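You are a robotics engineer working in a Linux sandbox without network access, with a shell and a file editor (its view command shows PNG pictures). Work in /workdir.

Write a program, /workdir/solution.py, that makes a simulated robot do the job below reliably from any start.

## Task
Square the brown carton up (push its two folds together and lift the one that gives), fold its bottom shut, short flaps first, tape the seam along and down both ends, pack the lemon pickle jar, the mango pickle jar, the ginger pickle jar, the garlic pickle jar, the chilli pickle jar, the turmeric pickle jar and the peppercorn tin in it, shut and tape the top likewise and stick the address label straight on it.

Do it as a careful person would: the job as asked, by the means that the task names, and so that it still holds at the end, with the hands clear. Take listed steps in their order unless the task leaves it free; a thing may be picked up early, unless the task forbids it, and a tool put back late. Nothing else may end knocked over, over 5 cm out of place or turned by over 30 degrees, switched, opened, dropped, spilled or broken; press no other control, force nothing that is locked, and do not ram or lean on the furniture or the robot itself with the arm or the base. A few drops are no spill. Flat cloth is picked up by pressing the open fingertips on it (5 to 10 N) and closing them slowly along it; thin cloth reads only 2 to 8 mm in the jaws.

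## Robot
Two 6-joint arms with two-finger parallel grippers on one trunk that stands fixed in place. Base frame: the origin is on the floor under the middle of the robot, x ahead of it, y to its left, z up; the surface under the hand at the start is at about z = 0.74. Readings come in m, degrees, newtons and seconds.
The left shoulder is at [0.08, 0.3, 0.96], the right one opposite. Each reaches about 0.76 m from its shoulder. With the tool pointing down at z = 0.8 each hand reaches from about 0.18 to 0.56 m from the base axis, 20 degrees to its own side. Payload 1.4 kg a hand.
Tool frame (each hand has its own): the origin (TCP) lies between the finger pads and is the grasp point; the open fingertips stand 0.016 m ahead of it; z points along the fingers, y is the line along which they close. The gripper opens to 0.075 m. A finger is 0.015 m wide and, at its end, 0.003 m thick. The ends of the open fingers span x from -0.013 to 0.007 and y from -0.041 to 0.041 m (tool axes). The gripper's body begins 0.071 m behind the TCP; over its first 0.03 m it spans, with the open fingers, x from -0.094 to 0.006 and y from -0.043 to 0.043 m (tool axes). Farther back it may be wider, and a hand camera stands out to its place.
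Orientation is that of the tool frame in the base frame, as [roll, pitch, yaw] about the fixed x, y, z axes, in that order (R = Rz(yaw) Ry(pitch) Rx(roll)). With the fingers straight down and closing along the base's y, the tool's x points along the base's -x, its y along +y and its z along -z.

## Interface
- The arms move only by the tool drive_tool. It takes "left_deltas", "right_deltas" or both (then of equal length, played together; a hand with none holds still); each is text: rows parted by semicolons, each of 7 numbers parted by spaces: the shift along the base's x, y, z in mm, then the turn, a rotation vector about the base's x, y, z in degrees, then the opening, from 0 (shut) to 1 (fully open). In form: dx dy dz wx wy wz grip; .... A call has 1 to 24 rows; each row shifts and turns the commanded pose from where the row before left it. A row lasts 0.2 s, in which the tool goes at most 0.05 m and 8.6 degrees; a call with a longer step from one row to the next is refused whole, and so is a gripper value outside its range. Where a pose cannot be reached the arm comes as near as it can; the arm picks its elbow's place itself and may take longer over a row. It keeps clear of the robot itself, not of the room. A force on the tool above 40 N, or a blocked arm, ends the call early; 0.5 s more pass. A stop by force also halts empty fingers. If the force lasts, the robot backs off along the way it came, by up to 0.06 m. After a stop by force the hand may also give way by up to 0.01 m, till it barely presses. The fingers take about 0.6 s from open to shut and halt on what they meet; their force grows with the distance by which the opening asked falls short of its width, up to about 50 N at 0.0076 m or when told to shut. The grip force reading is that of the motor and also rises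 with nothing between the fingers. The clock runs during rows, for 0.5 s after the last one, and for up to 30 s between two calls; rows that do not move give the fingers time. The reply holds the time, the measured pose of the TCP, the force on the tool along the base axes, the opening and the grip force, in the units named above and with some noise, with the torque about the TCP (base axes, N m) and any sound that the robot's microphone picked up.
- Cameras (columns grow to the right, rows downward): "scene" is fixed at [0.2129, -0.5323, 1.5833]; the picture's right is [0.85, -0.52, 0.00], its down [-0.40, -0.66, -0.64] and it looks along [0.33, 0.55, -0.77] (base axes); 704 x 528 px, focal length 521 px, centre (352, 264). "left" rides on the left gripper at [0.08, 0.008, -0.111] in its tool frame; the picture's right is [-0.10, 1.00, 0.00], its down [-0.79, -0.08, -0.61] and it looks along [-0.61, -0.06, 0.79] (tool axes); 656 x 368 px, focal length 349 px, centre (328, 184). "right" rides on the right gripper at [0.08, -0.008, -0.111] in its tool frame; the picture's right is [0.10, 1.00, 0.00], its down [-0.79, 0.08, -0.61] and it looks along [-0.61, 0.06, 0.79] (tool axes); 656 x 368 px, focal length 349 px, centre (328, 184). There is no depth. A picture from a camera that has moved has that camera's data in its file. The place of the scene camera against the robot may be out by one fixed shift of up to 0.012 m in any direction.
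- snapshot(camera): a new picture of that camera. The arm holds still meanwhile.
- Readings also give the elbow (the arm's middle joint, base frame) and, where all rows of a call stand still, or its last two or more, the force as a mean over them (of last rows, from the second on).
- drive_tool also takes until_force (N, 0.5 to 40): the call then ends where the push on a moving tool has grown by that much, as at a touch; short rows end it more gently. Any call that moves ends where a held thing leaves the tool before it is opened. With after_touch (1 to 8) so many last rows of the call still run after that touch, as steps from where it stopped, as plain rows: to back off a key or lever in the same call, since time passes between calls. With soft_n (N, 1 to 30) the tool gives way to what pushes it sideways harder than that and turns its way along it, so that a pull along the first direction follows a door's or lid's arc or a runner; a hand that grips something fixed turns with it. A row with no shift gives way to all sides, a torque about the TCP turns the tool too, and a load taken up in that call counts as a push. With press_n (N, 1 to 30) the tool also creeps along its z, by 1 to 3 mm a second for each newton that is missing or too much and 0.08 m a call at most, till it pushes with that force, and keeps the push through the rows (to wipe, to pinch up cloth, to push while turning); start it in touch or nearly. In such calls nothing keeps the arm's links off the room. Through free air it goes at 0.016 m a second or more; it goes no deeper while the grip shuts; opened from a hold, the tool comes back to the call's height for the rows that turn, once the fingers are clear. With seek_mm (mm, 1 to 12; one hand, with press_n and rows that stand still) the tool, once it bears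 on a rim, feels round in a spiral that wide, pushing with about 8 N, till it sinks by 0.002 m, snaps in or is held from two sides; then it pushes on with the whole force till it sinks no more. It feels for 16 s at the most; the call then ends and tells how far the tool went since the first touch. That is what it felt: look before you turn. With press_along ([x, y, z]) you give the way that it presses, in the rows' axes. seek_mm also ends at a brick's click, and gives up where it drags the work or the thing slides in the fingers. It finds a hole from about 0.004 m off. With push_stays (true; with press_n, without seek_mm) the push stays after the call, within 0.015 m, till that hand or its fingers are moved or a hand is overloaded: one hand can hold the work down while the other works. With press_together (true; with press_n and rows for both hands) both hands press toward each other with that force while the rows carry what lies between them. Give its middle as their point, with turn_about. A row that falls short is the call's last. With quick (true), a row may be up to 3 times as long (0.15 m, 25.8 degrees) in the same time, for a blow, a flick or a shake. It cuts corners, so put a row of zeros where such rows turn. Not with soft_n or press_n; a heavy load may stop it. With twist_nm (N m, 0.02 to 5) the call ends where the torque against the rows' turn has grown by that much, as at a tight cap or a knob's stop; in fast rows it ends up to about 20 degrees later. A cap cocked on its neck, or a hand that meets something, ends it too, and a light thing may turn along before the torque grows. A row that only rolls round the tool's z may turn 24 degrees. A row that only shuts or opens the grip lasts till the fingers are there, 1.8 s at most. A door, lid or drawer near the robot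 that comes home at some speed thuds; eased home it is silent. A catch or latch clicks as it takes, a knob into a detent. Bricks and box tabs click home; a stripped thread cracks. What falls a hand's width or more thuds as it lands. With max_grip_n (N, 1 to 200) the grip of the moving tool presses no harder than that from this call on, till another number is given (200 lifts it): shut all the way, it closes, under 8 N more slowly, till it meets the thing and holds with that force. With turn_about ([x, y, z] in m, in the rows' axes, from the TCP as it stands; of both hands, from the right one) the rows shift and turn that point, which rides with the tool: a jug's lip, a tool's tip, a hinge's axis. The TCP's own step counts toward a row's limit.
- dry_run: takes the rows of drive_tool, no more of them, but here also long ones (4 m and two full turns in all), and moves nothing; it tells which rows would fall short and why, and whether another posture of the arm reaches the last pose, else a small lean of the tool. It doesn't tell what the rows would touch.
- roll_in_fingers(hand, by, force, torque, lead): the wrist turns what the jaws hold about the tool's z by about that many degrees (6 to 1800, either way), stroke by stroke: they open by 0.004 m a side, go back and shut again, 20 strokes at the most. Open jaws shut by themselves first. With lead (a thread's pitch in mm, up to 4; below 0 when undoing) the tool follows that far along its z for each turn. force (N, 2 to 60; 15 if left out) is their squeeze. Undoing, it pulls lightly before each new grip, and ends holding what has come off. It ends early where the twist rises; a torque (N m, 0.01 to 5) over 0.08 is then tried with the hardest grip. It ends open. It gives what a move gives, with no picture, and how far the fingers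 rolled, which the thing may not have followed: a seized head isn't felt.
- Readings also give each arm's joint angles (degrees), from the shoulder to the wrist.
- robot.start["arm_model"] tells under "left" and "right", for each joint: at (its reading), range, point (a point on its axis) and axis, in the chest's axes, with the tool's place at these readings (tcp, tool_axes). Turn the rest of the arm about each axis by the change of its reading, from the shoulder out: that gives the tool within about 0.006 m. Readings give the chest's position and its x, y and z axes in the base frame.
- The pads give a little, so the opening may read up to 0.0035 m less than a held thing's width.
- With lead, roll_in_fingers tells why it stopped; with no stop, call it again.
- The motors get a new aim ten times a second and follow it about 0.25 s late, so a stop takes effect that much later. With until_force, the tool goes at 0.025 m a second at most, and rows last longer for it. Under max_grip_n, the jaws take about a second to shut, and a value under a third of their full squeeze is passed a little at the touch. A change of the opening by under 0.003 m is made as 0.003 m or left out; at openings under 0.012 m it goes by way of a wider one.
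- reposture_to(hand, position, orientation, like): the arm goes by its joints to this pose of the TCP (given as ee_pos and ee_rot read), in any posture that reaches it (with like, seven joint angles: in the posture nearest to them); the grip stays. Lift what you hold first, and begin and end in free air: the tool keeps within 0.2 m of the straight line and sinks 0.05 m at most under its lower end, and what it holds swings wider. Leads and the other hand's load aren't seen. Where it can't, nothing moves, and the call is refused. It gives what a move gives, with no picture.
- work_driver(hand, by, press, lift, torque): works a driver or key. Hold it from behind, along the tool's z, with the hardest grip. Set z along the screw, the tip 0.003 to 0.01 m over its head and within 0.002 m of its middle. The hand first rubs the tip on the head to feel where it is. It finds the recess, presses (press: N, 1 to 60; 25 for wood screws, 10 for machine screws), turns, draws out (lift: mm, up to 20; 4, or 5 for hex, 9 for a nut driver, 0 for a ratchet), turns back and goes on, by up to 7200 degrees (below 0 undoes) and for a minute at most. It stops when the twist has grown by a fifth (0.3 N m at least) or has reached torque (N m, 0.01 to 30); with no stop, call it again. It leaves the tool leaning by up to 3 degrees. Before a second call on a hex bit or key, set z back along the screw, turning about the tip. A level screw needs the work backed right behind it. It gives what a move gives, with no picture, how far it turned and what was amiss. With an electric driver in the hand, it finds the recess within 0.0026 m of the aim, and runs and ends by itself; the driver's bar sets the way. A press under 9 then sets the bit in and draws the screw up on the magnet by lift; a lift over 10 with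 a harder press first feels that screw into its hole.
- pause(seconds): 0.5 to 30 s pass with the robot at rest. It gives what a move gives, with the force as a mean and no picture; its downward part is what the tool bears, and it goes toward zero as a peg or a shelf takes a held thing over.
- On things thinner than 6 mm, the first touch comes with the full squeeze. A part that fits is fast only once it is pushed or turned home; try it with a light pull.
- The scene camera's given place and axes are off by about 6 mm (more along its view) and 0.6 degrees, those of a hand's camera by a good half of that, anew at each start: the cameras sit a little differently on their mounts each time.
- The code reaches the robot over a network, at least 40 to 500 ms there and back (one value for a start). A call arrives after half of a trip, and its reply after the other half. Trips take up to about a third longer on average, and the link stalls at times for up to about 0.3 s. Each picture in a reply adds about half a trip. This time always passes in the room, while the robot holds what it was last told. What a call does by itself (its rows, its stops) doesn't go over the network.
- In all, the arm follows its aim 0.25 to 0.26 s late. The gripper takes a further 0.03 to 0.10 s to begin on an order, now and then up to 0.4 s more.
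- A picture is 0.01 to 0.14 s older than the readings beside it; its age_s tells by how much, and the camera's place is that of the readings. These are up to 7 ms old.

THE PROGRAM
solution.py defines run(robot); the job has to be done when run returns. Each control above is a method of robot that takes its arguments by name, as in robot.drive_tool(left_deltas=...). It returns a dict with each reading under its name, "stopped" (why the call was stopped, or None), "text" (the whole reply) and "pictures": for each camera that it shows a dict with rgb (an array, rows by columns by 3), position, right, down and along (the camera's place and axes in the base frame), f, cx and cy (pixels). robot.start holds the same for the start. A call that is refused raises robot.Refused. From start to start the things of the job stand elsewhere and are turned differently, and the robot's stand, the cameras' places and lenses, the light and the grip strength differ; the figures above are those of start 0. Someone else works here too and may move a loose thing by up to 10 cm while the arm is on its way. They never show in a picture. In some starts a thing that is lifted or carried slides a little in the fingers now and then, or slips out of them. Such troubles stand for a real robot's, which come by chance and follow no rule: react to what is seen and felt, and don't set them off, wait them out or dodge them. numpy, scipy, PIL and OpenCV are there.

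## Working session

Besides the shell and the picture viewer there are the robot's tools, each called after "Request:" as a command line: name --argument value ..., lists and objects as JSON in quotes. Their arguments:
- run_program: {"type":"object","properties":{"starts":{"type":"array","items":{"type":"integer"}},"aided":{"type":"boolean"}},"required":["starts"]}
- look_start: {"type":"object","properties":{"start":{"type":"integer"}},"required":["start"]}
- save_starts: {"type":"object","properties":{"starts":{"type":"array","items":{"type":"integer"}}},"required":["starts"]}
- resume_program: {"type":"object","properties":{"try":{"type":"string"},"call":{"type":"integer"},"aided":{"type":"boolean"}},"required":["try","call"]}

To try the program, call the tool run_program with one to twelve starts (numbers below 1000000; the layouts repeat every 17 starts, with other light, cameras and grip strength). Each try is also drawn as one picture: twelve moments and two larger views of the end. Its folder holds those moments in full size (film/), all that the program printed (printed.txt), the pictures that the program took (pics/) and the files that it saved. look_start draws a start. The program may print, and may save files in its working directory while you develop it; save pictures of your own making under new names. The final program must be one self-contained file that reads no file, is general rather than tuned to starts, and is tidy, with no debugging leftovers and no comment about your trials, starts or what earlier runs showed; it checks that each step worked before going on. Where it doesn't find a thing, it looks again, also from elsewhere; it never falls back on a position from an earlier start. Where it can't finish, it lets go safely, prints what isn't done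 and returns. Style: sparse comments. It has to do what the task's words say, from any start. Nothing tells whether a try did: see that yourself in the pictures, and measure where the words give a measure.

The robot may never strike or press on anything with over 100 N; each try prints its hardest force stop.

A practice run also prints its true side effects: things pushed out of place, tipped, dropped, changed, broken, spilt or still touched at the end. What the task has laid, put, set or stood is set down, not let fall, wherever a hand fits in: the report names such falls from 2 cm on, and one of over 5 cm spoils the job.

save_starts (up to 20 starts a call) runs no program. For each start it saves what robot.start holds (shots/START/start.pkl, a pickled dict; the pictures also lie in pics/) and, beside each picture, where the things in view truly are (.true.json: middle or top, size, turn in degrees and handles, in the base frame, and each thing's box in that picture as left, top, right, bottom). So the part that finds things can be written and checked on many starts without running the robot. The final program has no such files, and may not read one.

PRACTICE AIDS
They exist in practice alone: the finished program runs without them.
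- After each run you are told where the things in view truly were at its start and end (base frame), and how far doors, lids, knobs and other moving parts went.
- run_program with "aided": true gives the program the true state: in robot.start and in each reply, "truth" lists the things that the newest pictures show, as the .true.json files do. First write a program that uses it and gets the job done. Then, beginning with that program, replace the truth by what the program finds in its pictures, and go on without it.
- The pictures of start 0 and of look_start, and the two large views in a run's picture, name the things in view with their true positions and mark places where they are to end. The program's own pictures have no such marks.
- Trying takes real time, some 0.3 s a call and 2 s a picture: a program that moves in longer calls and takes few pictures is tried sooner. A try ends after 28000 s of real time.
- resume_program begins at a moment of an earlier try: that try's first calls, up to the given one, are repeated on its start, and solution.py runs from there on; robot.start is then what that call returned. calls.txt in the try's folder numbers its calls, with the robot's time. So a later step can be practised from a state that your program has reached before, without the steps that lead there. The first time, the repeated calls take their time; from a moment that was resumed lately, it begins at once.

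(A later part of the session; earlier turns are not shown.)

```bash
cd /workdir/dev; cat eyes.py
```

```text
from sight import *
from box import *
from gun import *
from jars import *

TIN = 'peppercorn tin'
GOODS = ['lemon pickle jar', 'mango pickle jar', 'ginger pickle jar', 'garlic pickle jar', 'chilli pickle jar', 'turmeric pickle jar', TIN]
TOPS = dict({name: TABLE + 0.07 for name in GOODS}, **{TIN: TABLE + 0.052, 'reel': TABLE + 0.056})
LID_R = 0.0226
# Hue, strength and purity of the coloured lids, as `lid_name` measures them.
LID_COLOURS = {GOODS[0]: (64, 0.2, 1.1), GOODS[1]: (133, -0.9, 0.7), GOODS[2]: (18, -1.1, 0.48), GOODS[4]: (1, 0.1, 1.15), GOODS[5]: (15.5, 0.25, 1.05)}
# Tool positions and `hand_axes` from which the two cameras see the whole table with the wrists turned many ways.
SURVEY = {L: [((0.35, 0.15, 1.05), (15, 30, -60)), ((0.45, 0.2, 0.95), (-90, 45, 180)), ((0.35, 0.15, 1.1), (-60, 45, -75)),
              ((0.3, 0.1, 1.05), (15, 45, 165)), ((0.4, 0.35, 1.0), (60, 15, 105))],
          R: [((0.4, 0.0, 0.95), (105, 30, 150)), ((0.3, -0.15, 1.05), (15, 30, 75)), ((0.4, -0.35, 0.95), (45, 45, 150)),
              ((0.5, -0.3, 1.05), (-30, 30, -60)), ((0.5, -0.35, 1.0), (-60, 30, -165))]}
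WATCH = {L: Pose((0.25, 0.3, 1.1), hand_axes(0, 45, 45)), R: Pose((0.4, -0.4, 1.1), hand_axes(30, 45, -45))}


def lid_name(radius, colour, grey):
    """Tells the goods apart by the lid's colour against the table's; a sheen leaves the hue of linear light as it is."""
    light = np.exp(2.2 * (colour - grey))
    chroma = light[:2] - light[1:]
    purity = np.linalg.norm(colour[:2] - colour[1:])
    if purity < 0.13:
        return GOODS[3] if min((colour.mean() - grey + 0.05) / 0.2, 0.6) + (radius - 0.0216) / 0.001 > 0 else TIN
    features = vec(bearing(chroma), math.log(np.linalg.norm(chroma)), purity)
    miss = {name: np.linalg.norm((features - own) / (5, 0.6, 0.3)) for name, own in LID_COLOURS.items()}
    name = min(miss, key=miss.get)
    return name if miss[name] < 3.6 else None


def lids(view, area=(0.15, 0.8, -0.2, 0.58), rise=0.0):
    """The lids in a picture, as (name, pixel)."""
    grey = view.table_colour()
    grey = 5.0 if grey is None else grey.mean()
    found = [(lid_name(radius, colour, grey), share, middle) for share, middle, radius, colour in discs(view, TOPS[GOODS[0]] + rise, LID_R, area)]
    return [(name, view.project(middle)) for name, share, middle in found if name and (name != TIN or share > 0.9)] + tins(view, area, rise)


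def tins(view, area, rise):
    """The tin's lid mirrors the room, so it is found by the blue wall under it."""
    count, _, sizes, middles = cv2.connectedComponentsWithStats(((view.red + view.yellow < -0.4) * (view.usable > 0.99)).astype(np.uint8))
    for k in sorted(range(1, count), key=lambda k: -sizes[k, cv2.CC_STAT_AREA])[:4]:
        wall = view.on_plane(middles[k], TOPS[TIN] + rise - 0.03)
        if sizes[k, cv2.CC_STAT_AREA] > 20 and area[0] < wall[0] < area[1] and area[2] < wall[1] < area[3]:
            top = lid_near(view, TIN, wall + 0.03 * Z + 0.016 * unit((wall - view.pose.p) * vec(1, 1, 0)))
            if top is not None:
                return [(TIN, view.project(top))]
    return []


def lid_near(view, name, top):
    """The middle of a lid that a close picture shows about where it is expected."""
    radius = 0.0205 if name == TIN else LID_R
    rims = [rim_of(view, top + d, radius) for d in [0 * X] + [0.009 * heading(a) for a in range(0, 360, 60)]]
    rims = [rim for rim in rims if rim[0] > 0.5 and 0.88 < rim[2] / radius < 1.12]
    return max(rims, key=lambda rim: rim[0])[1] if rims else None


def reels(view, area=(0.3, 0.7, -0.62, -0.15)):
    """The red middle of the tape gun's reel, where a picture shows it."""
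    return [('reel', view.project(middle)) for _, middle, _, colour in discs(view, TOPS['reel'], REEL_R, area, 0.45)
            if colour[0] - colour[1] > 0.55 and colour[1] - colour[2] < 0.3]


def arm_error(hand, v):
    """An arm's error from that of its joints and of its tool's place in the middle of its reach."""
    q = ik(hand, Pose((0.35, 0.2 * SIDE[hand], 0.9), down()), AS_READ)[0]
    return np.r_[v[:6], v[6:9] + fk(hand, q, AS_READ).p - fk(hand, q, np.r_[v[:6], 0, 0, 0, 0]).p, 1]


def calibrate(views):
    """Finds the errors of both arms and all cameras, the lids and the flat carton so that all pictures agree."""
    sightings = [(view, name, uv) for view in views for name, uv in lids(view) + reels(view)]
    names = sorted({name for _, name, _ in sightings})
    places = []
    for name in names:
        points = np.array([view.on_plane(uv, TOPS[name]) for view, other, uv in sightings if other == name])
        places += list(points[np.minimum(np.linalg.norm(points[:, None] - points, axis=2), 0.06).sum(1).argmin(), :2])
    arm = np.r_[0.45, 0.5, 0.7, 2, 1.5, 2.7, [0.003] * 3, [0.0015] * 3, [0.005] * 3]
    spread = np.r_[arm, arm, [0.012] * 3, [0.008] * 3, 0.3, 0.3, 100, [0.3] * len(places)]
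    start = np.r_[np.zeros(36), 0.42, 0.02, 95, places]

    def apply(v):
        errors = {L: arm_error(L, v), R: arm_error(R, v[15:])}
        lenses = {L: v[9:15], R: v[24:30], 'scene': v[30:36]}
        for view in views:
            view.correct(errors.get(view.name), lenses[view.name])
        return errors, lenses, {name: vec(*v[39 + 2 * k:41 + 2 * k], TOPS[name]) for k, name in enumerate(names)}

    def flat(v):
        return Carton(LYING, v, [2]).quads

    def misfit(scaled, matches, soft):
        v = start + scaled * spread
        spots = apply(v)[2]
        quads = flat(v[36:39])
        misses = np.concatenate([view.project(spots[name]) - uv for view, name, uv in sightings] + [0.45 * match(quads) for match in matches])
        return np.r_[misses / (1 + (misses / soft) ** 2) ** 0.4, scaled]

    scaled = np.zeros(len(start))
    for reach, soft in ((0, 30), (0, 5), (12, 3), (5, 2)):
        v = start + scaled * spread
        apply(v)
        if reach == 12:
            v[36:39] = cover(views, 'tan', flat, [v[36:39]], (0.03, 0.03, 10), (1, 1, 300), 4)[1]
        matches = [outline_match(view, flat(v[36:39]), reach) for view in views] if reach else []
        scaled = least_squares(misfit, (v - start) / spread, args=(matches, soft), method='lm', ftol=1e-3, max_nfev=600).x
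    errors, lenses, spots = apply(start + scaled * spread)
    misses = [(name, np.linalg.norm(view.project(spots[name]) - uv)) for view, name, uv in sightings]
    return errors, lenses, {name: spots[name] for name, miss in misses if miss < 4}, (start + scaled * spread)[36:39]


class Eyes(Rig):
    """What stands where on the table, as the three cameras show it."""

    def __init__(self, robot):
        super().__init__(robot)
        self.jars, self.packed, self.guesses, self.given_way = {}, [], [], collections.Counter()
        self.carton = self.gun = self.label = None
        self.fixtures = [(Pose((0.5, 0, TABLE)), vec(0.4, 1, 0.1)), board(0.6), beyond(0.47 * Y, Y)]

    def furniture(self):
        blocks = self.fixtures + (self.carton.blocks if self.carton else [])
        return blocks + ([gun_block(self.gun)] if self.gun else []) + ([label_block(self.label)] if self.label else [])

    def obstacles(self):
        return self.furniture() + [jar_block(top) for top in self.jars.values()]

    def shoot(self, name):
        view = View(name, self.call('snapshot', camera=name)['pictures'][name], self.q.get(name), self.joints.get(name))
        if name in self.q:
            view.hide_fingers(self.width[name])
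        return view

    def hide_arms(self, view):
        for hand in {L, R} - {view.name}:
            view.hide(self.body(hand, self.pose[hand]))
        return view

    def look(self, name):
        view = self.shoot(name)
        view.correct(ERROR.get(name), self.lenses[name])
        view.balance(self.casts[name])
        return self.hide_arms(view)

    def look_round(self, hand):
        """Views of a hand's half of the table from one place after another."""
        for point, axes in SURVEY[hand][::-1]:
            self.travel({OTHER[hand]: WATCH[OTHER[hand]], hand: Pose(vec(*point) + 0.03 * Z, hand_axes(*axes))})
            yield [self.look(hand), self.look('scene')]

    def survey(self):
        views = []
        for hand in (L, R):
            self.place(hand, self.pose[hand])
        for pair in zip(SURVEY[L][::-1], SURVEY[R]):
            self.travel({h: Pose(point, hand_axes(*axes)) for h, (point, axes) in zip((L, R), pair)}, grip={L: 0, R: 0}, rest=1)
            views += [self.hide_arms(self.shoot(h)) for h in (L, R)]
        views.append(self.hide_arms(self.shoot('scene')))
        self.casts = {}
        for name in (L, R, 'scene'):
            colours = [view.table_colour() for view in views if view.name == name]
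            self.casts[name] = np.median([c for c in colours if c is not None] or [np.full(3, 5.0)], 0)
        for view in views:
            view.balance(self.casts[view.name])
        errors, self.lenses, spots, place = calibrate(views)
        self.recalibrate(errors)
        self.jars = {name: spots[name] for name in GOODS if name in spots}
        self.carton = Carton(LYING, place, [2])
        if not self.fit_carton(views, [self.carton]):
            raise Trouble('the flat carton is not to be seen')
        self.find_gun(views)
        self.find_label(views)
        for name in GOODS:
            if name not in self.jars:
                self.find_jar(name)
        self.fence()

    def fence(self):
        """Bounds the board, the side wall and the things beyond the tape gun by what was seen before them."""
        tops = list(self.jars.values())
        front = max([0.62] + [x + 0.04 for x, y, _ in tops if y < 0.2])
        left = min([0.24] + [y - 0.07 for x, y, _ in tops if y >= 0.2 and x + 0.04 > front])
        self.fixtures = [board(front, left), beyond(max([0.49] + [y + 0.06 for _, y, _ in tops]) * Y, Y),
                         (Pose((0.5, self.gun.p[1] - 0.45, TABLE)), vec(0.4, 0.3, 0.16))]

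    def note_lids(self, view, lost=None):
        """Returns the goods that a view shows on the table, and takes note of any that has been moved."""
        seen, strays = {}, {}
        for name, uv in lids(view)[::-1]:
            same = [other for other, top in self.jars.items() if np.linalg.norm(view.on_plane(uv, top[2]) - top) < 0.018]
            if same:
                seen[same[0]] = view.on_plane(uv, TOPS[same[0]])
            elif name not in self.packed:
                strays[name] = view.on_plane(uv, TOPS[name])
        for name, top in strays.items():
            if name not in seen and (name == lost or np.linalg.norm(top - self.jars.get(name, top)) < 0.125):
                self.jars[name] = seen[name] = top
        return seen

    def find_jar(self, name):
        for views in self.look_round(L):
            if any(name in self.note_lids(view, name) for view in views):
                return
        raise Trouble('the %s is not to be seen' % name)

    def find_gun(self, views, guess=None):
        for views in itertools.chain([views], self.look_round(R)):
            starts = [(*view.on_plane(uv, TOPS['reel'])[:2], yaw) for view in views for _, uv in reels(view) for yaw in range(-180, 180, 15)]
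            starts += [(*(guess @ REEL)[:2], bearing(guess.r[:, 0]))] if guess else []
            if starts:
                _, v, share = cover(views, 'crimson', lambda v: gun_solids(gun_by_reel(*v)), starts, (0.008, 0.008, 4), (0.05, 0.05, 30), 1 + len(views) // 4)
                self.report('gun', v, share)
                if share > 0.7:
                    self.gun = gun_by_reel(*v)
                    return
        raise Trouble('the tape gun is not to be seen')

    def find_label(self, views):
        starts = list(itertools.product(np.arange(0.58, 0.88, 0.025), np.arange(-0.52, -0.16, 0.025), (-25, 0, 25)))
        for views in itertools.chain([views], self.look_round(R)):
            views = [view for view in views if view.name != L]
            v = cover(views, 'dark', feeder_solids, starts, (0.02, 0.02, 15), (1, 1, 300), 6, holes=1)[1]
            _, v, share = cover(views, 'dark', feeder_solids, [v], (0.005, 0.005, 4), (1, 1, 300), holes=1)
            self.report('label', v, share)
            if share > 0.67:
                self.label = level(v[0], v[1], LABEL_Z, v[2])
                return
        raise Trouble('the address label is not to be seen')

    def fit_carton(self, views, guesses):
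        """Takes over whichever guess at the carton can be brought to agree with the views best."""
        for view in views:
            view.hide([(*(top - Z * low), 0.028) for top in self.jars.values() for low in (0.012, 0.045)])
            view.hide(moved(self.gun, GUN_BALLS) if self.gun else [])
        fits = []
        for guess in guesses:
            def model(v):
                return Carton(guess.stance, v[:3], v[3:]).quads

            v, flaps = np.r_[guess.place, guess.angles], len(guess.angles)
            v = cover(views, 'tan', model, [v], [0.02, 0.02, 10] + [0] * flaps, [0.02, 0.02, 15] + [1] * flaps, 4)[1]
            fits.append((*cover(views, 'tan', model, [v], [0.006, 0.006, 3] + [24] * flaps, [0.02, 0.02, 15] + [1] * flaps), guess.stance))
        _, v, share, stance = max(fits, key=lambda fit: fit[0])
        self.report('carton', v, share, stance)
        if share > 0.85:
            self.carton = Carton(stance, v[:3], v[3:])
            self.guesses = [self.carton]
        return share > 0.85

    def watch(self, *guesses):
        """Steps back and sees how the carton stands now; the guesses say what the last move may have made of it."""
        self.guesses += guesses
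        self.travel(WATCH, grip={L: 0, R: 0}, rest=1)
        views = [self.look(name) for name in (L, R, 'scene')]
        if self.fit_carton(views, self.guesses):
            return views
        for more in self.look_round(R):
            if self.fit_carton(views + more, [guess.moved(guess.place + 0.06 * heading(a)) for guess in self.guesses for a in (0, 90, 180, 270)]):
                return views
        raise Trouble('the carton does not stand as it should')

    def report(self, *what):
        pass
```

```bash
cd /workdir/dev; cat sight.py box.py gun.py jars.py
```

```text
from motion import *
from shape import *
from scipy import ndimage


def sample(image, uv):
    uv = np.asarray(uv, np.float32)
    if not uv.size:
        return np.zeros(uv.shape[:-1] + image.shape[2:], image.dtype)
    flat = uv.reshape(-1, uv.shape[-2], 2)
    return cv2.remap(image, flat[..., 0], flat[..., 1], cv2.INTER_LINEAR).reshape(uv.shape[:-1] + image.shape[2:])


def plane(x0, x1, y0, y1, z, step):
    xs, ys = np.meshgrid(np.arange(x0, x1, step), np.arange(y0, y1, step), indexing='ij')
    return np.stack([xs, ys, np.full(xs.shape, z)], -1)


def ramp(value, low, high):
    return np.clip((value - low) / (high - low), 0, 1)


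class View:
    """A picture, the place it was taken from, and which of its pixels the arms leave free."""

    def __init__(self, name, shot, read=None, joints=None):
        self.name, self.q, self.f, self.centre = name, joints, shot['f'], vec(shot['cx'], shot['cy']) - 0.5
        axes = Rotation.from_matrix(np.column_stack([shot['right'], shot['down'], shot['along']])).as_matrix()
        self.pose = self.given = Pose(shot['position'], axes)
        self.log = np.log(cv2.GaussianBlur(shot['rgb'].astype(np.float32), (0, 0), 0.8) + 12)
        self.usable = np.ones(self.log.shape[:2], np.float32)
        if joints is not None:
            self.mount = camera_mount(name)
            self.foot = self.given @ (fk(name, read, AS_READ) @ self.mount).inv()

    def correct(self, arm, lens):
        """Puts the camera where it truly was, given the errors of its arm and of its own seat."""
        pose = self.given if self.q is None else self.foot @ fk(self.name, self.q, arm) @ self.mount
        self.pose = pose @ Pose(lens[:3], rexp(lens[3:]))

    def project(self, points, pose=None):
        pose = pose or self.pose
        c = (np.asarray(points, float) - pose.p) @ pose.r
        return self.centre + self.f * c[..., :2] / np.maximum(c[..., 2:], 1e-3)

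    def on_plane(self, uv, z):
        ray = self.pose.r @ np.r_[(uv - self.centre) / self.f, 1]
        return self.pose.p + ray * (z - self.pose.p[2]) / ray[2]

    def hide_fingers(self, opening):
        mask = np.zeros(self.usable.shape, np.uint8)
        profile = ((0.001, 0.008, 0.002), (0.015, 0.014, 0.004), (0.03, 0.023, 0.009), (0.045, 0.035, 0.017), (0.06, 0.052, 0.023), (0.08, 0.08, 0.026))
        for side in (-1, 1):
            rings = [[(x, side * (opening / 2 + y), 0.018 - back) for x in (0.007, -reach) for y in (0, rib)] for back, reach, rib in profile]
            for a, b in zip(rings, rings[1:]):
                cv2.fillConvexPoly(mask, cv2.convexHull(self.project(a + b, self.mount).astype(np.int32)), 1)
        mask[int(0.84 * len(mask)):] = 1
        self.usable[cv2.dilate(mask, np.ones((9, 9), np.uint8)) > 0] = 0

    def hide(self, balls):
        for ball in balls:
            way = (ball[:3] - self.pose.p) @ self.pose.r
            if way[2] > 0.5 * np.linalg.norm(way) > ball[3]:
                size = self.f * (ball[3] + 0.006) * np.linalg.norm(way) / way[2] ** 2
                cv2.circle(self.usable, tuple(int(v) for v in self.project(ball[:3])), int(size), 0, -1)

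    def table_colour(self):
        uv = self.project(plane(0.28, 0.7, -0.5, 0.45, TABLE, 0.01))
        seen = sample(self.log, uv)[sample(self.usable, uv) > 0.99]
        grey = seen[(np.ptp(seen, axis=1) < 0.25) & (seen.mean(1) > 4.2)]
        return np.median(grey, 0) if len(grey) > 40 else None

    def balance(self, cast):
        self.log = self.log - (cast - cast.mean()).astype(np.float32)
        self.red, self.yellow = self.log[..., 0] - self.log[..., 1], self.log[..., 1] - self.log[..., 2]
        self.tan = ramp(np.minimum(self.red, self.yellow), 0.07, 0.19)
        self.crimson = ramp(self.red - self.yellow, 0.1, 0.5)
        self.dark = ramp(float(cast.mean()) - self.log.max(2), 0.45, 0.85)


def discs(view, z, radius, area, least=0.5):
    """Level discs of one even colour: for each the share of its rim that is seen, its middle, radius and colour."""
    grid = plane(*area, z, radius / 14)
    uv = view.project(grid)
    flat, usable = sample(view.log, uv), (sample(view.usable, uv) > 0.99).astype(np.float32)
    gx, gy = (cv2.Sobel(flat, cv2.CV_32F, *d) / 8 for d in ((0, 1), (1, 0)))
    xx, xy, yy = (gx * gx).sum(2), (gx * gy).sum(2), (gy * gy).sum(2)
    ring, seen = np.zeros_like(usable), np.zeros_like(usable)
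    for c, s, _ in (heading(a).tolist() for a in range(0, 180, 15)):
        across = np.maximum(xx * c * c + 2 * xy * c * s + yy * s * s, 0)
        edge = np.minimum(np.sqrt(across) - 0.5 * np.sqrt(np.maximum(xx + yy - across, 0)), 0.06) / 0.06
        edge = cv2.dilate(edge * usable, np.ones((3, 3)))
        for reach in (-14, 14):
            back = np.float32([[1, 0, reach * s], [0, 1, reach * c]])
            ring += cv2.warpAffine(edge, back, usable.shape[::-1])
            seen += cv2.warpAffine(usable, back, usable.shape[::-1])
    core = cv2.getStructuringElement(cv2.MORPH_ELLIPSE, (21, 21)).astype(np.float32)
    rough = cv2.filter2D(np.minimum(np.sqrt(xx + yy), 0.1) * usable, -1, core) / (cv2.filter2D(usable, -1, core) + 1)
    score = cv2.GaussianBlur((ring / np.maximum(seen, 19) - 14 * rough) * usable, (0, 0), 1)
    found = [rim_of(view, point, radius) for point in grid[(score == ndimage.maximum_filter(score, 21)) & (score > 0.33)]]
    return sorted((disc for disc in found if disc[0] > least and 0.78 < disc[2] / radius < 1.2), key=lambda disc: -disc[0])


def rim_of(view, middle, radius):
    around = np.array([heading(a) for a in range(0, 360, 6)])
    radii = np.arange(0.6, 1.4, 0.02) * radius
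    for _ in range(2):
        uv = view.project(middle + around[:, None] * radii[:, None])
        strip, usable = sample(view.log, uv), sample(view.usable, uv) > 0.99
        step = np.linalg.norm(ndimage.gaussian_filter1d(strip, 1.5, axis=1, order=1), axis=2) * usable
        peak = (step == ndimage.maximum_filter1d(step, 5, axis=1)) & (step > np.maximum(0.009, 0.2 * step.max(1, keepdims=True)))
        peak[:, [0, -1]] = False
        good = peak.any(1) & usable[np.arange(len(around)), peak.argmax(1) + 1]
        if good.sum() < 20:
            return 0.0, middle, radius, None
        points, fit = (around * radii[peak.argmax(1), None])[good, :2], vec(0, 0, radius)
        for scale in np.r_[0.15, 0.1, 0.06, 0.04, [0.025] * 6] * radius:
            d = np.linalg.norm(points - fit[:2], axis=1)
            weight = 1 / (1 + ((d - fit[2]) / scale) ** 2)
            rows = np.vstack([np.column_stack([(points - fit[:2]) / d[:, None], np.ones(len(d))]) * weight[:, None], 0.3 * np.eye(3)])
            fit += np.linalg.lstsq(rows, np.r_[(d - fit[2]) * weight, 0, 0, 0.3 * (radius - fit[2])], rcond=None)[0]
        middle = middle + vec(*fit[:2], 0)
    pixel = np.linalg.norm(middle - view.pose.p) / view.f
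    share = np.sum(np.abs(d - fit[2]) < max(0.035 * radius, 0.8 * pixel)) / len(around)
    return share, middle, fit[2], np.median(strip[good, :6].reshape(-1, 3), 0)


def silhouette(view, solids, shrink=1):
    """The pixels that convex pieces, each given by its corners, would cover."""
    mask = np.zeros((len(view.usable) // shrink, view.usable.shape[1] // shrink), np.uint8)
    for corners in solids:
        if ((corners - view.pose.p) @ view.pose.r[:, 2]).min() > 0.01:
            uv = np.clip((view.project(corners) + 0.5) / shrink - 0.5, -3000, 3000)
            cv2.fillConvexPoly(mask, cv2.convexHull(np.round(uv * 16).astype(np.int32)), 1, cv2.LINE_8, 4)
    return mask


def outline_match(view, quads, reach):
    """Pairs the outline of flat pieces with the carton's edge in the picture; returns a function giving the misses in pixels."""
    mask, corners = silhouette(view, quads), view.project(quads)
    pieces, weights, normals = [], [], []
    for k, i in np.ndindex(len(quads), 4):
        along = corners[k, i - 1] - corners[k, i]
        normal = vec(along[1], -along[0]) / (np.linalg.norm(along) + 1e-9)
        for t in np.linspace(0, 1, 2 + int(np.linalg.norm(quads[k, i - 1] - quads[k, i]) / 0.015))[1:-1]:
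            pieces.append(k)
            weights.append(np.eye(4)[i] * t + np.eye(4)[i - 1] * (1 - t))
            normals.append(normal * np.sign(normal @ (corners[k, i] - corners[k].mean(0))))
    pieces, weights, normals = np.array(pieces), np.array(weights), np.array(normals)
    uv = view.project(np.einsum('ni,nij->nj', weights, quads[pieces]))
    offsets = np.arange(-reach - 5, reach + 5.1, 0.5)
    at = uv[:, None] + normals[:, None] * offsets[:, None]
    fall = -7.5 * ndimage.gaussian_filter1d(sample(view.tan, at), 3, axis=1, order=1)
    fall *= (ndimage.minimum_filter1d(sample(view.usable, at), 9, axis=1) > 0.99) & (np.abs(offsets) <= reach)
    best = np.arange(len(uv)), (fall * np.exp(-0.5 * (offsets / reach) ** 2)).argmax(1)
    keep = (fall[best] > 0.45) & (sample(mask, uv + 2 * normals) == 0)
    pieces, weights, normals, uv = pieces[keep], weights[keep], normals[keep], at[best][keep]
    return lambda moved: ((view.project(np.einsum('ni,nij->nj', weights, moved[pieces])) - uv) * normals).sum(1)


def cover(views, shade, model, starts, steps, spread, shrink=2, holes=0):
    """Moves a model till its pieces cover the most pixels of a shade and the fewest others; its last pieces may be holes.

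    Returns its merit, its values, and the share of its pixels that agree."""
    images = []
    for view in views:
        size = (view.usable.shape[1] // shrink, len(view.usable) // shrink)
        images.append([cv2.resize(a, size, interpolation=cv2.INTER_AREA) for a in ((getattr(view, shade) - 0.5) * view.usable, view.usable)])

    def masks(v):
        solids = model(v)
        for view in views:
            mask = silhouette(view, solids, shrink).astype(np.float32)
            yield mask - 2 * silhouette(view, solids[-holes:], shrink) if holes else mask

    def merit(v, start):
        doubt = 200 * np.sum(np.log1p(((v - start) / spread) ** 2 / 25))
        return sum(np.vdot(image, mask) for (image, _), mask in zip(images, masks(v))) * shrink ** 2 - doubt

    v = start = max(np.array(starts, float), key=lambda v: merit(v, v))
    best = merit(v, v)
    for scale in (1, 0.5, 0.25, 0.1, 0.04):
        for _ in range(12):
            before = v
            for step in np.diag(steps) * scale:
                for trial in (v + step, v - step):
                    value = merit(trial, start)
                    if value > best:
                        v, best = trial, value
                        break
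            if v is before:
                break
            value = merit(2 * v - before, start)
            if value > best:
                v, best = 2 * v - before, value
    seen = sum(np.vdot(usable, np.abs(mask)) for (_, usable), mask in zip(images, masks(v))) * shrink ** 2
    return best, v, 0.5 + merit(v, v) / max(seen, 1000)
from kin import *
from kin import _turn
from shape import *
HALF_L, HALF_W, WALL, FLAP = 0.11, 0.08, 0.096, 0.08
ENDS, SIDES = (X, -X), (Y, -Y)
LYING, BOTTOM_UP, ON_END, UPRIGHT = 'lying', 'bottom up', 'on end', 'upright'
# Where the carton stands (x, y, heading of its seam) for both hands to reach its bottom, its inside and its top.
BOTTOM_WORK, TURNING, PACKING, TOP_WORK = (0.435, -0.08, 133), (0.46, -0.06, 146), (0.375, 0.05, 143), (0.457, -0.06, 141)
LABEL_Z = TABLE + 0.075


def hand_axes(toward, lean, spin=0.0):
    return down(toward, lean) @ rot(Z, spin)


def level(x, y, z, yaw):
    return Pose((x, y, z), _turn(2, yaw))


def flap_frame(box, out, angle):
    """A flap's frame: origin mid-hinge, x along the hinge, y toward its free edge, z out of its outer face."""
    a = math.radians(angle)
    hinge = out * (HALF_L - 0.002) - 0.004 * Z if out[0] else out * (HALF_W - 0.002)
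    up, normal = Z * math.cos(a) - out * math.sin(a), out * math.cos(a) + Z * math.sin(a)
    return box @ Pose(hinge, np.column_stack([(-out[1], out[0], 0), up, normal]))


def standing_quads(angles, depth):
    quads = []
    for out, angle in zip(ENDS + SIDES, angles):
        a = math.radians(angle)
        hinge = out * HALF_L - 0.004 * Z if out[0] else out * HALF_W
        half = (HALF_W if out[0] else HALF_L) * vec(-out[1], out[0], 0)
        edge = hinge + (FLAP + 0.001) * (Z * math.cos(a) - out * math.sin(a))
        low = hinge * vec(1, 1, 0) - depth * Z
        quads += [(low - half, low + half, hinge + half, hinge - half), (hinge - 0.97 * half, hinge + 0.97 * half, edge + 0.97 * half, edge - 0.97 * half)]
    return np.array(quads + [(*quads[0][:2], *quads[2][:2])])


def lying_quads(angle):
    a = math.radians(angle)
    rise = 2 * HALF_W * vec(-math.cos(a), 0, math.sin(a)) + 0.003 * Z
    ring = [vec(HALF_L, 0, 0.003), vec(-HALF_L, 0, 0.003), vec(-HALF_L, 0, 0.003) + rise, vec(HALF_L, 0, 0.003) + rise]
    wide = [(WALL / 2 + FLAP + extra) * Y for extra in (0.001, -0.003) * 2]
    return np.array([(p - w, p + w, q + w, q - w) for p, q, w in zip(ring, ring[1:] + ring[:1], wide)])


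class Carton:
    """How and where the carton stands, with the angles of its upper flaps or, while it lies, of its short walls.

    Its frame lies in the middle of the upper rim, or of the wall that it lies on, with x along the long walls."""

    def __init__(self, stance, place, angles=(0, 0, 0, 0)):
        self.stance, self.place, self.angles = stance, np.array(place, float), np.array(angles, float)
        depth = WALL + (FLAP + 0.001 if stance == BOTTOM_UP else 0.002)
        self.frame = level(place[0], place[1], TABLE + {LYING: 0, ON_END: HALF_L}.get(stance, depth), place[2])
        if stance == ON_END:
            self.frame = self.frame @ Pose(r=rot(Y, 90))
        self.quads = self.frame @ (lying_quads(*angles) if stance == LYING else standing_quads(angles, depth))

    def moved(self, place):
        return Carton(self.stance, place, self.angles)

    def folded(self, *angles):
        return Carton(self.stance, self.place, angles)

    def angle_of(self, out):
        return self.angles[np.argmax(np.dot(ENDS + SIDES, out))]

    def with_flap(self, out, angle):
        return self.folded(*np.where(np.dot(ENDS + SIDES, out) > 0.5, angle, self.angles))

    def near(self, place, within, turned):
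        return np.linalg.norm(self.place[:2] - place[:2]) < within and abs(self.place[2] - place[2]) < turned

    def blocks(self):
        sides = [(q.mean(0), q[1] - q[0], q[3] - q[0]) for q in self.quads]
        return [(Pose(middle, tool_axes(np.cross(a, b), a)), vec(np.linalg.norm(a), np.linalg.norm(b), 0.005) / 2) for middle, a, b in sides]


def corners(xs, ys, zs):
    return np.array(list(itertools.product(xs, ys, zs)))


def feeder_solids(v):
    """The dark feeder and the label on it, whose middle and heading are given."""
    label = level(v[0], v[1], LABEL_Z, v[2])
    return [label @ corners((-0.027, 0.082), (-0.058, 0.058), (TABLE - LABEL_Z, -0.001)), label @ corners((-0.057, 0.057), (-0.038, 0.038), [0])]


def label_block(label):
    return label @ Pose((0.012, 0, -0.037)), vec(0.07, 0.058, 0.038)
from box import *

# The tape gun's frame lies in the middle of its handle, x toward the roller, z along the reel's axle.
ROLLER, REEL, REEL_R = vec(0.237, -0.046, 0), vec(0.128, 0.025, 0.027), 0.0375
REEL_RIM = np.array([REEL + REEL_R * heading(a) for a in range(0, 360, 20)])
GUN_BALLS = np.array([(x, 0, 0, 0.022) for x in (-0.05, -0.015, 0.015, 0.05)] + [(*(REEL + 0.028 * heading(a))[:2], 0, 0.032) for a in range(0, 360, 60)]
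                     + [(0.2, -0.015, 0, 0.03), (0.234, -0.033, 0.014, 0.016), (0.234, -0.033, -0.014, 0.016)])


def handle_grip(along, slant, camera, deep):
    return Pose((along, 0, -deep), tool_axes(rot(Y, -slant) @ -Z, camera))


# The tool in the gun's frame: to turn the gun on the table, to take it for taping, and as it then sits.
TURN_GRIP, TAPE_GRIP, HOLD = handle_grip(0.015, 0, -X, 0.008), handle_grip(0.05, 20, X, 0.008), handle_grip(0.05, 20, X, 0.003)


def gun_by_reel(x, y, yaw):
    return level(x, y, TABLE + 0.029, yaw) @ Pose(-REEL * vec(1, 1, 0))


def gun_solids(gun):
    """The red parts of the gun."""
    return [gun @ corners((-0.06, 0.065), (-0.011, 0.011), (-0.017, 0.017)), gun @ REEL_RIM]


def gun_block(gun):
    return gun @ Pose((0.095, 0.01, 0)), vec(0.16, 0.07, 0.03)


def gun_at(point, travel, tilt):
    """The upright gun with its roller at a point, tilted forward along its travel."""
    r = rot(Z, travel) @ rot(Y, -tilt) @ np.column_stack([-Z, -X, Y])
    return Pose(point - r @ ROLLER, r)


def gun_command(gun, force=(0, 0, 0)):
    """The right tool's command that carries the gun at this pose, its roller pushing with the force."""
    q = ik(R, gun @ HOLD)[0]
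    torque = jacobian(R, q, gun @ vec(0.115, 0.015, 0))[:3].T @ vec(0, 0, 4.0) + jacobian(R, q, gun @ ROLLER)[:3].T @ np.asarray(force, float)
    return fk(R, q + np.degrees(torque / STIFFNESS))
from box import *

# Places in the carton (along, across), the lean of the hand, and the side to which its camera points.
SLOTS = [(-0.081, 0, 35, X), (0.081, 0, 0, X), (-0.045, 0.051, 0, Y), (-0.045, -0.051, 0, -Y),
         (0.045, 0.051, 0, Y), (0.045, -0.051, 0, -Y), (0.004, 0, 0, X)]
FLOOR = TABLE + 0.009
LEANS = (0, 14, 26, 36, 46, 54)


def jar_block(top):
    return Pose(top * vec(1, 1, 0.5) + Z * TABLE / 2), vec(0.022, 0.022, (top[2] - TABLE) / 2)


def jar_gap(balls, tops):
    """The least distance of balls from standing jars, each given by the middle of its lid."""
    if not len(tops):
        return 1.0
    d = balls[:, None, :3] - np.asarray(tops)
    return (np.hypot(np.maximum(np.hypot(d[..., 0], d[..., 1]) - 0.025, 0), np.maximum(d[..., 2], 0)) - balls[:, 3:]).min()


def jar_grip(hand, top, lean, deep, others, blocks):
    """The best way down to a standing jar at this lean: its merit (1 is roomy) and the poses to look from, pause at and grip in."""
    best = -1.0, None
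    for yaw in range(-105, 106, 15) if lean == 0 else range(-45, 46, 15):
        toward = bearing(top - foot(hand)) + yaw
        pose = Pose(top - Z * (deep + 0.0001 * lean), down(toward, lean))
        path = [Pose(pose.p + (0.035 + 0.0005 * lean) * Z - (0.01 + 0.001 * lean) * pose.r[:, 2], down(toward, 0.7 * lean)),
                pose.shifted(0.035 * Z - 0.01 * pose.r[:, 2]), pose]
        merit = min(min(ik(hand, p)[1] for p in path[1:]) / 10, 1) - 0.0005 * abs(yaw)
        if merit > max(best[0], 0.2):
            balls = np.vstack([all_balls(hand, p, 0.072) for p in path[1:]])
            room = min(jar_gap(balls, others), clearance(balls[:, :3], balls[:, 3], blocks + [TOP, TRUNK]))
            best = max(best, (min(merit, room / 0.016), path), key=lambda way: way[0])
    return best
```

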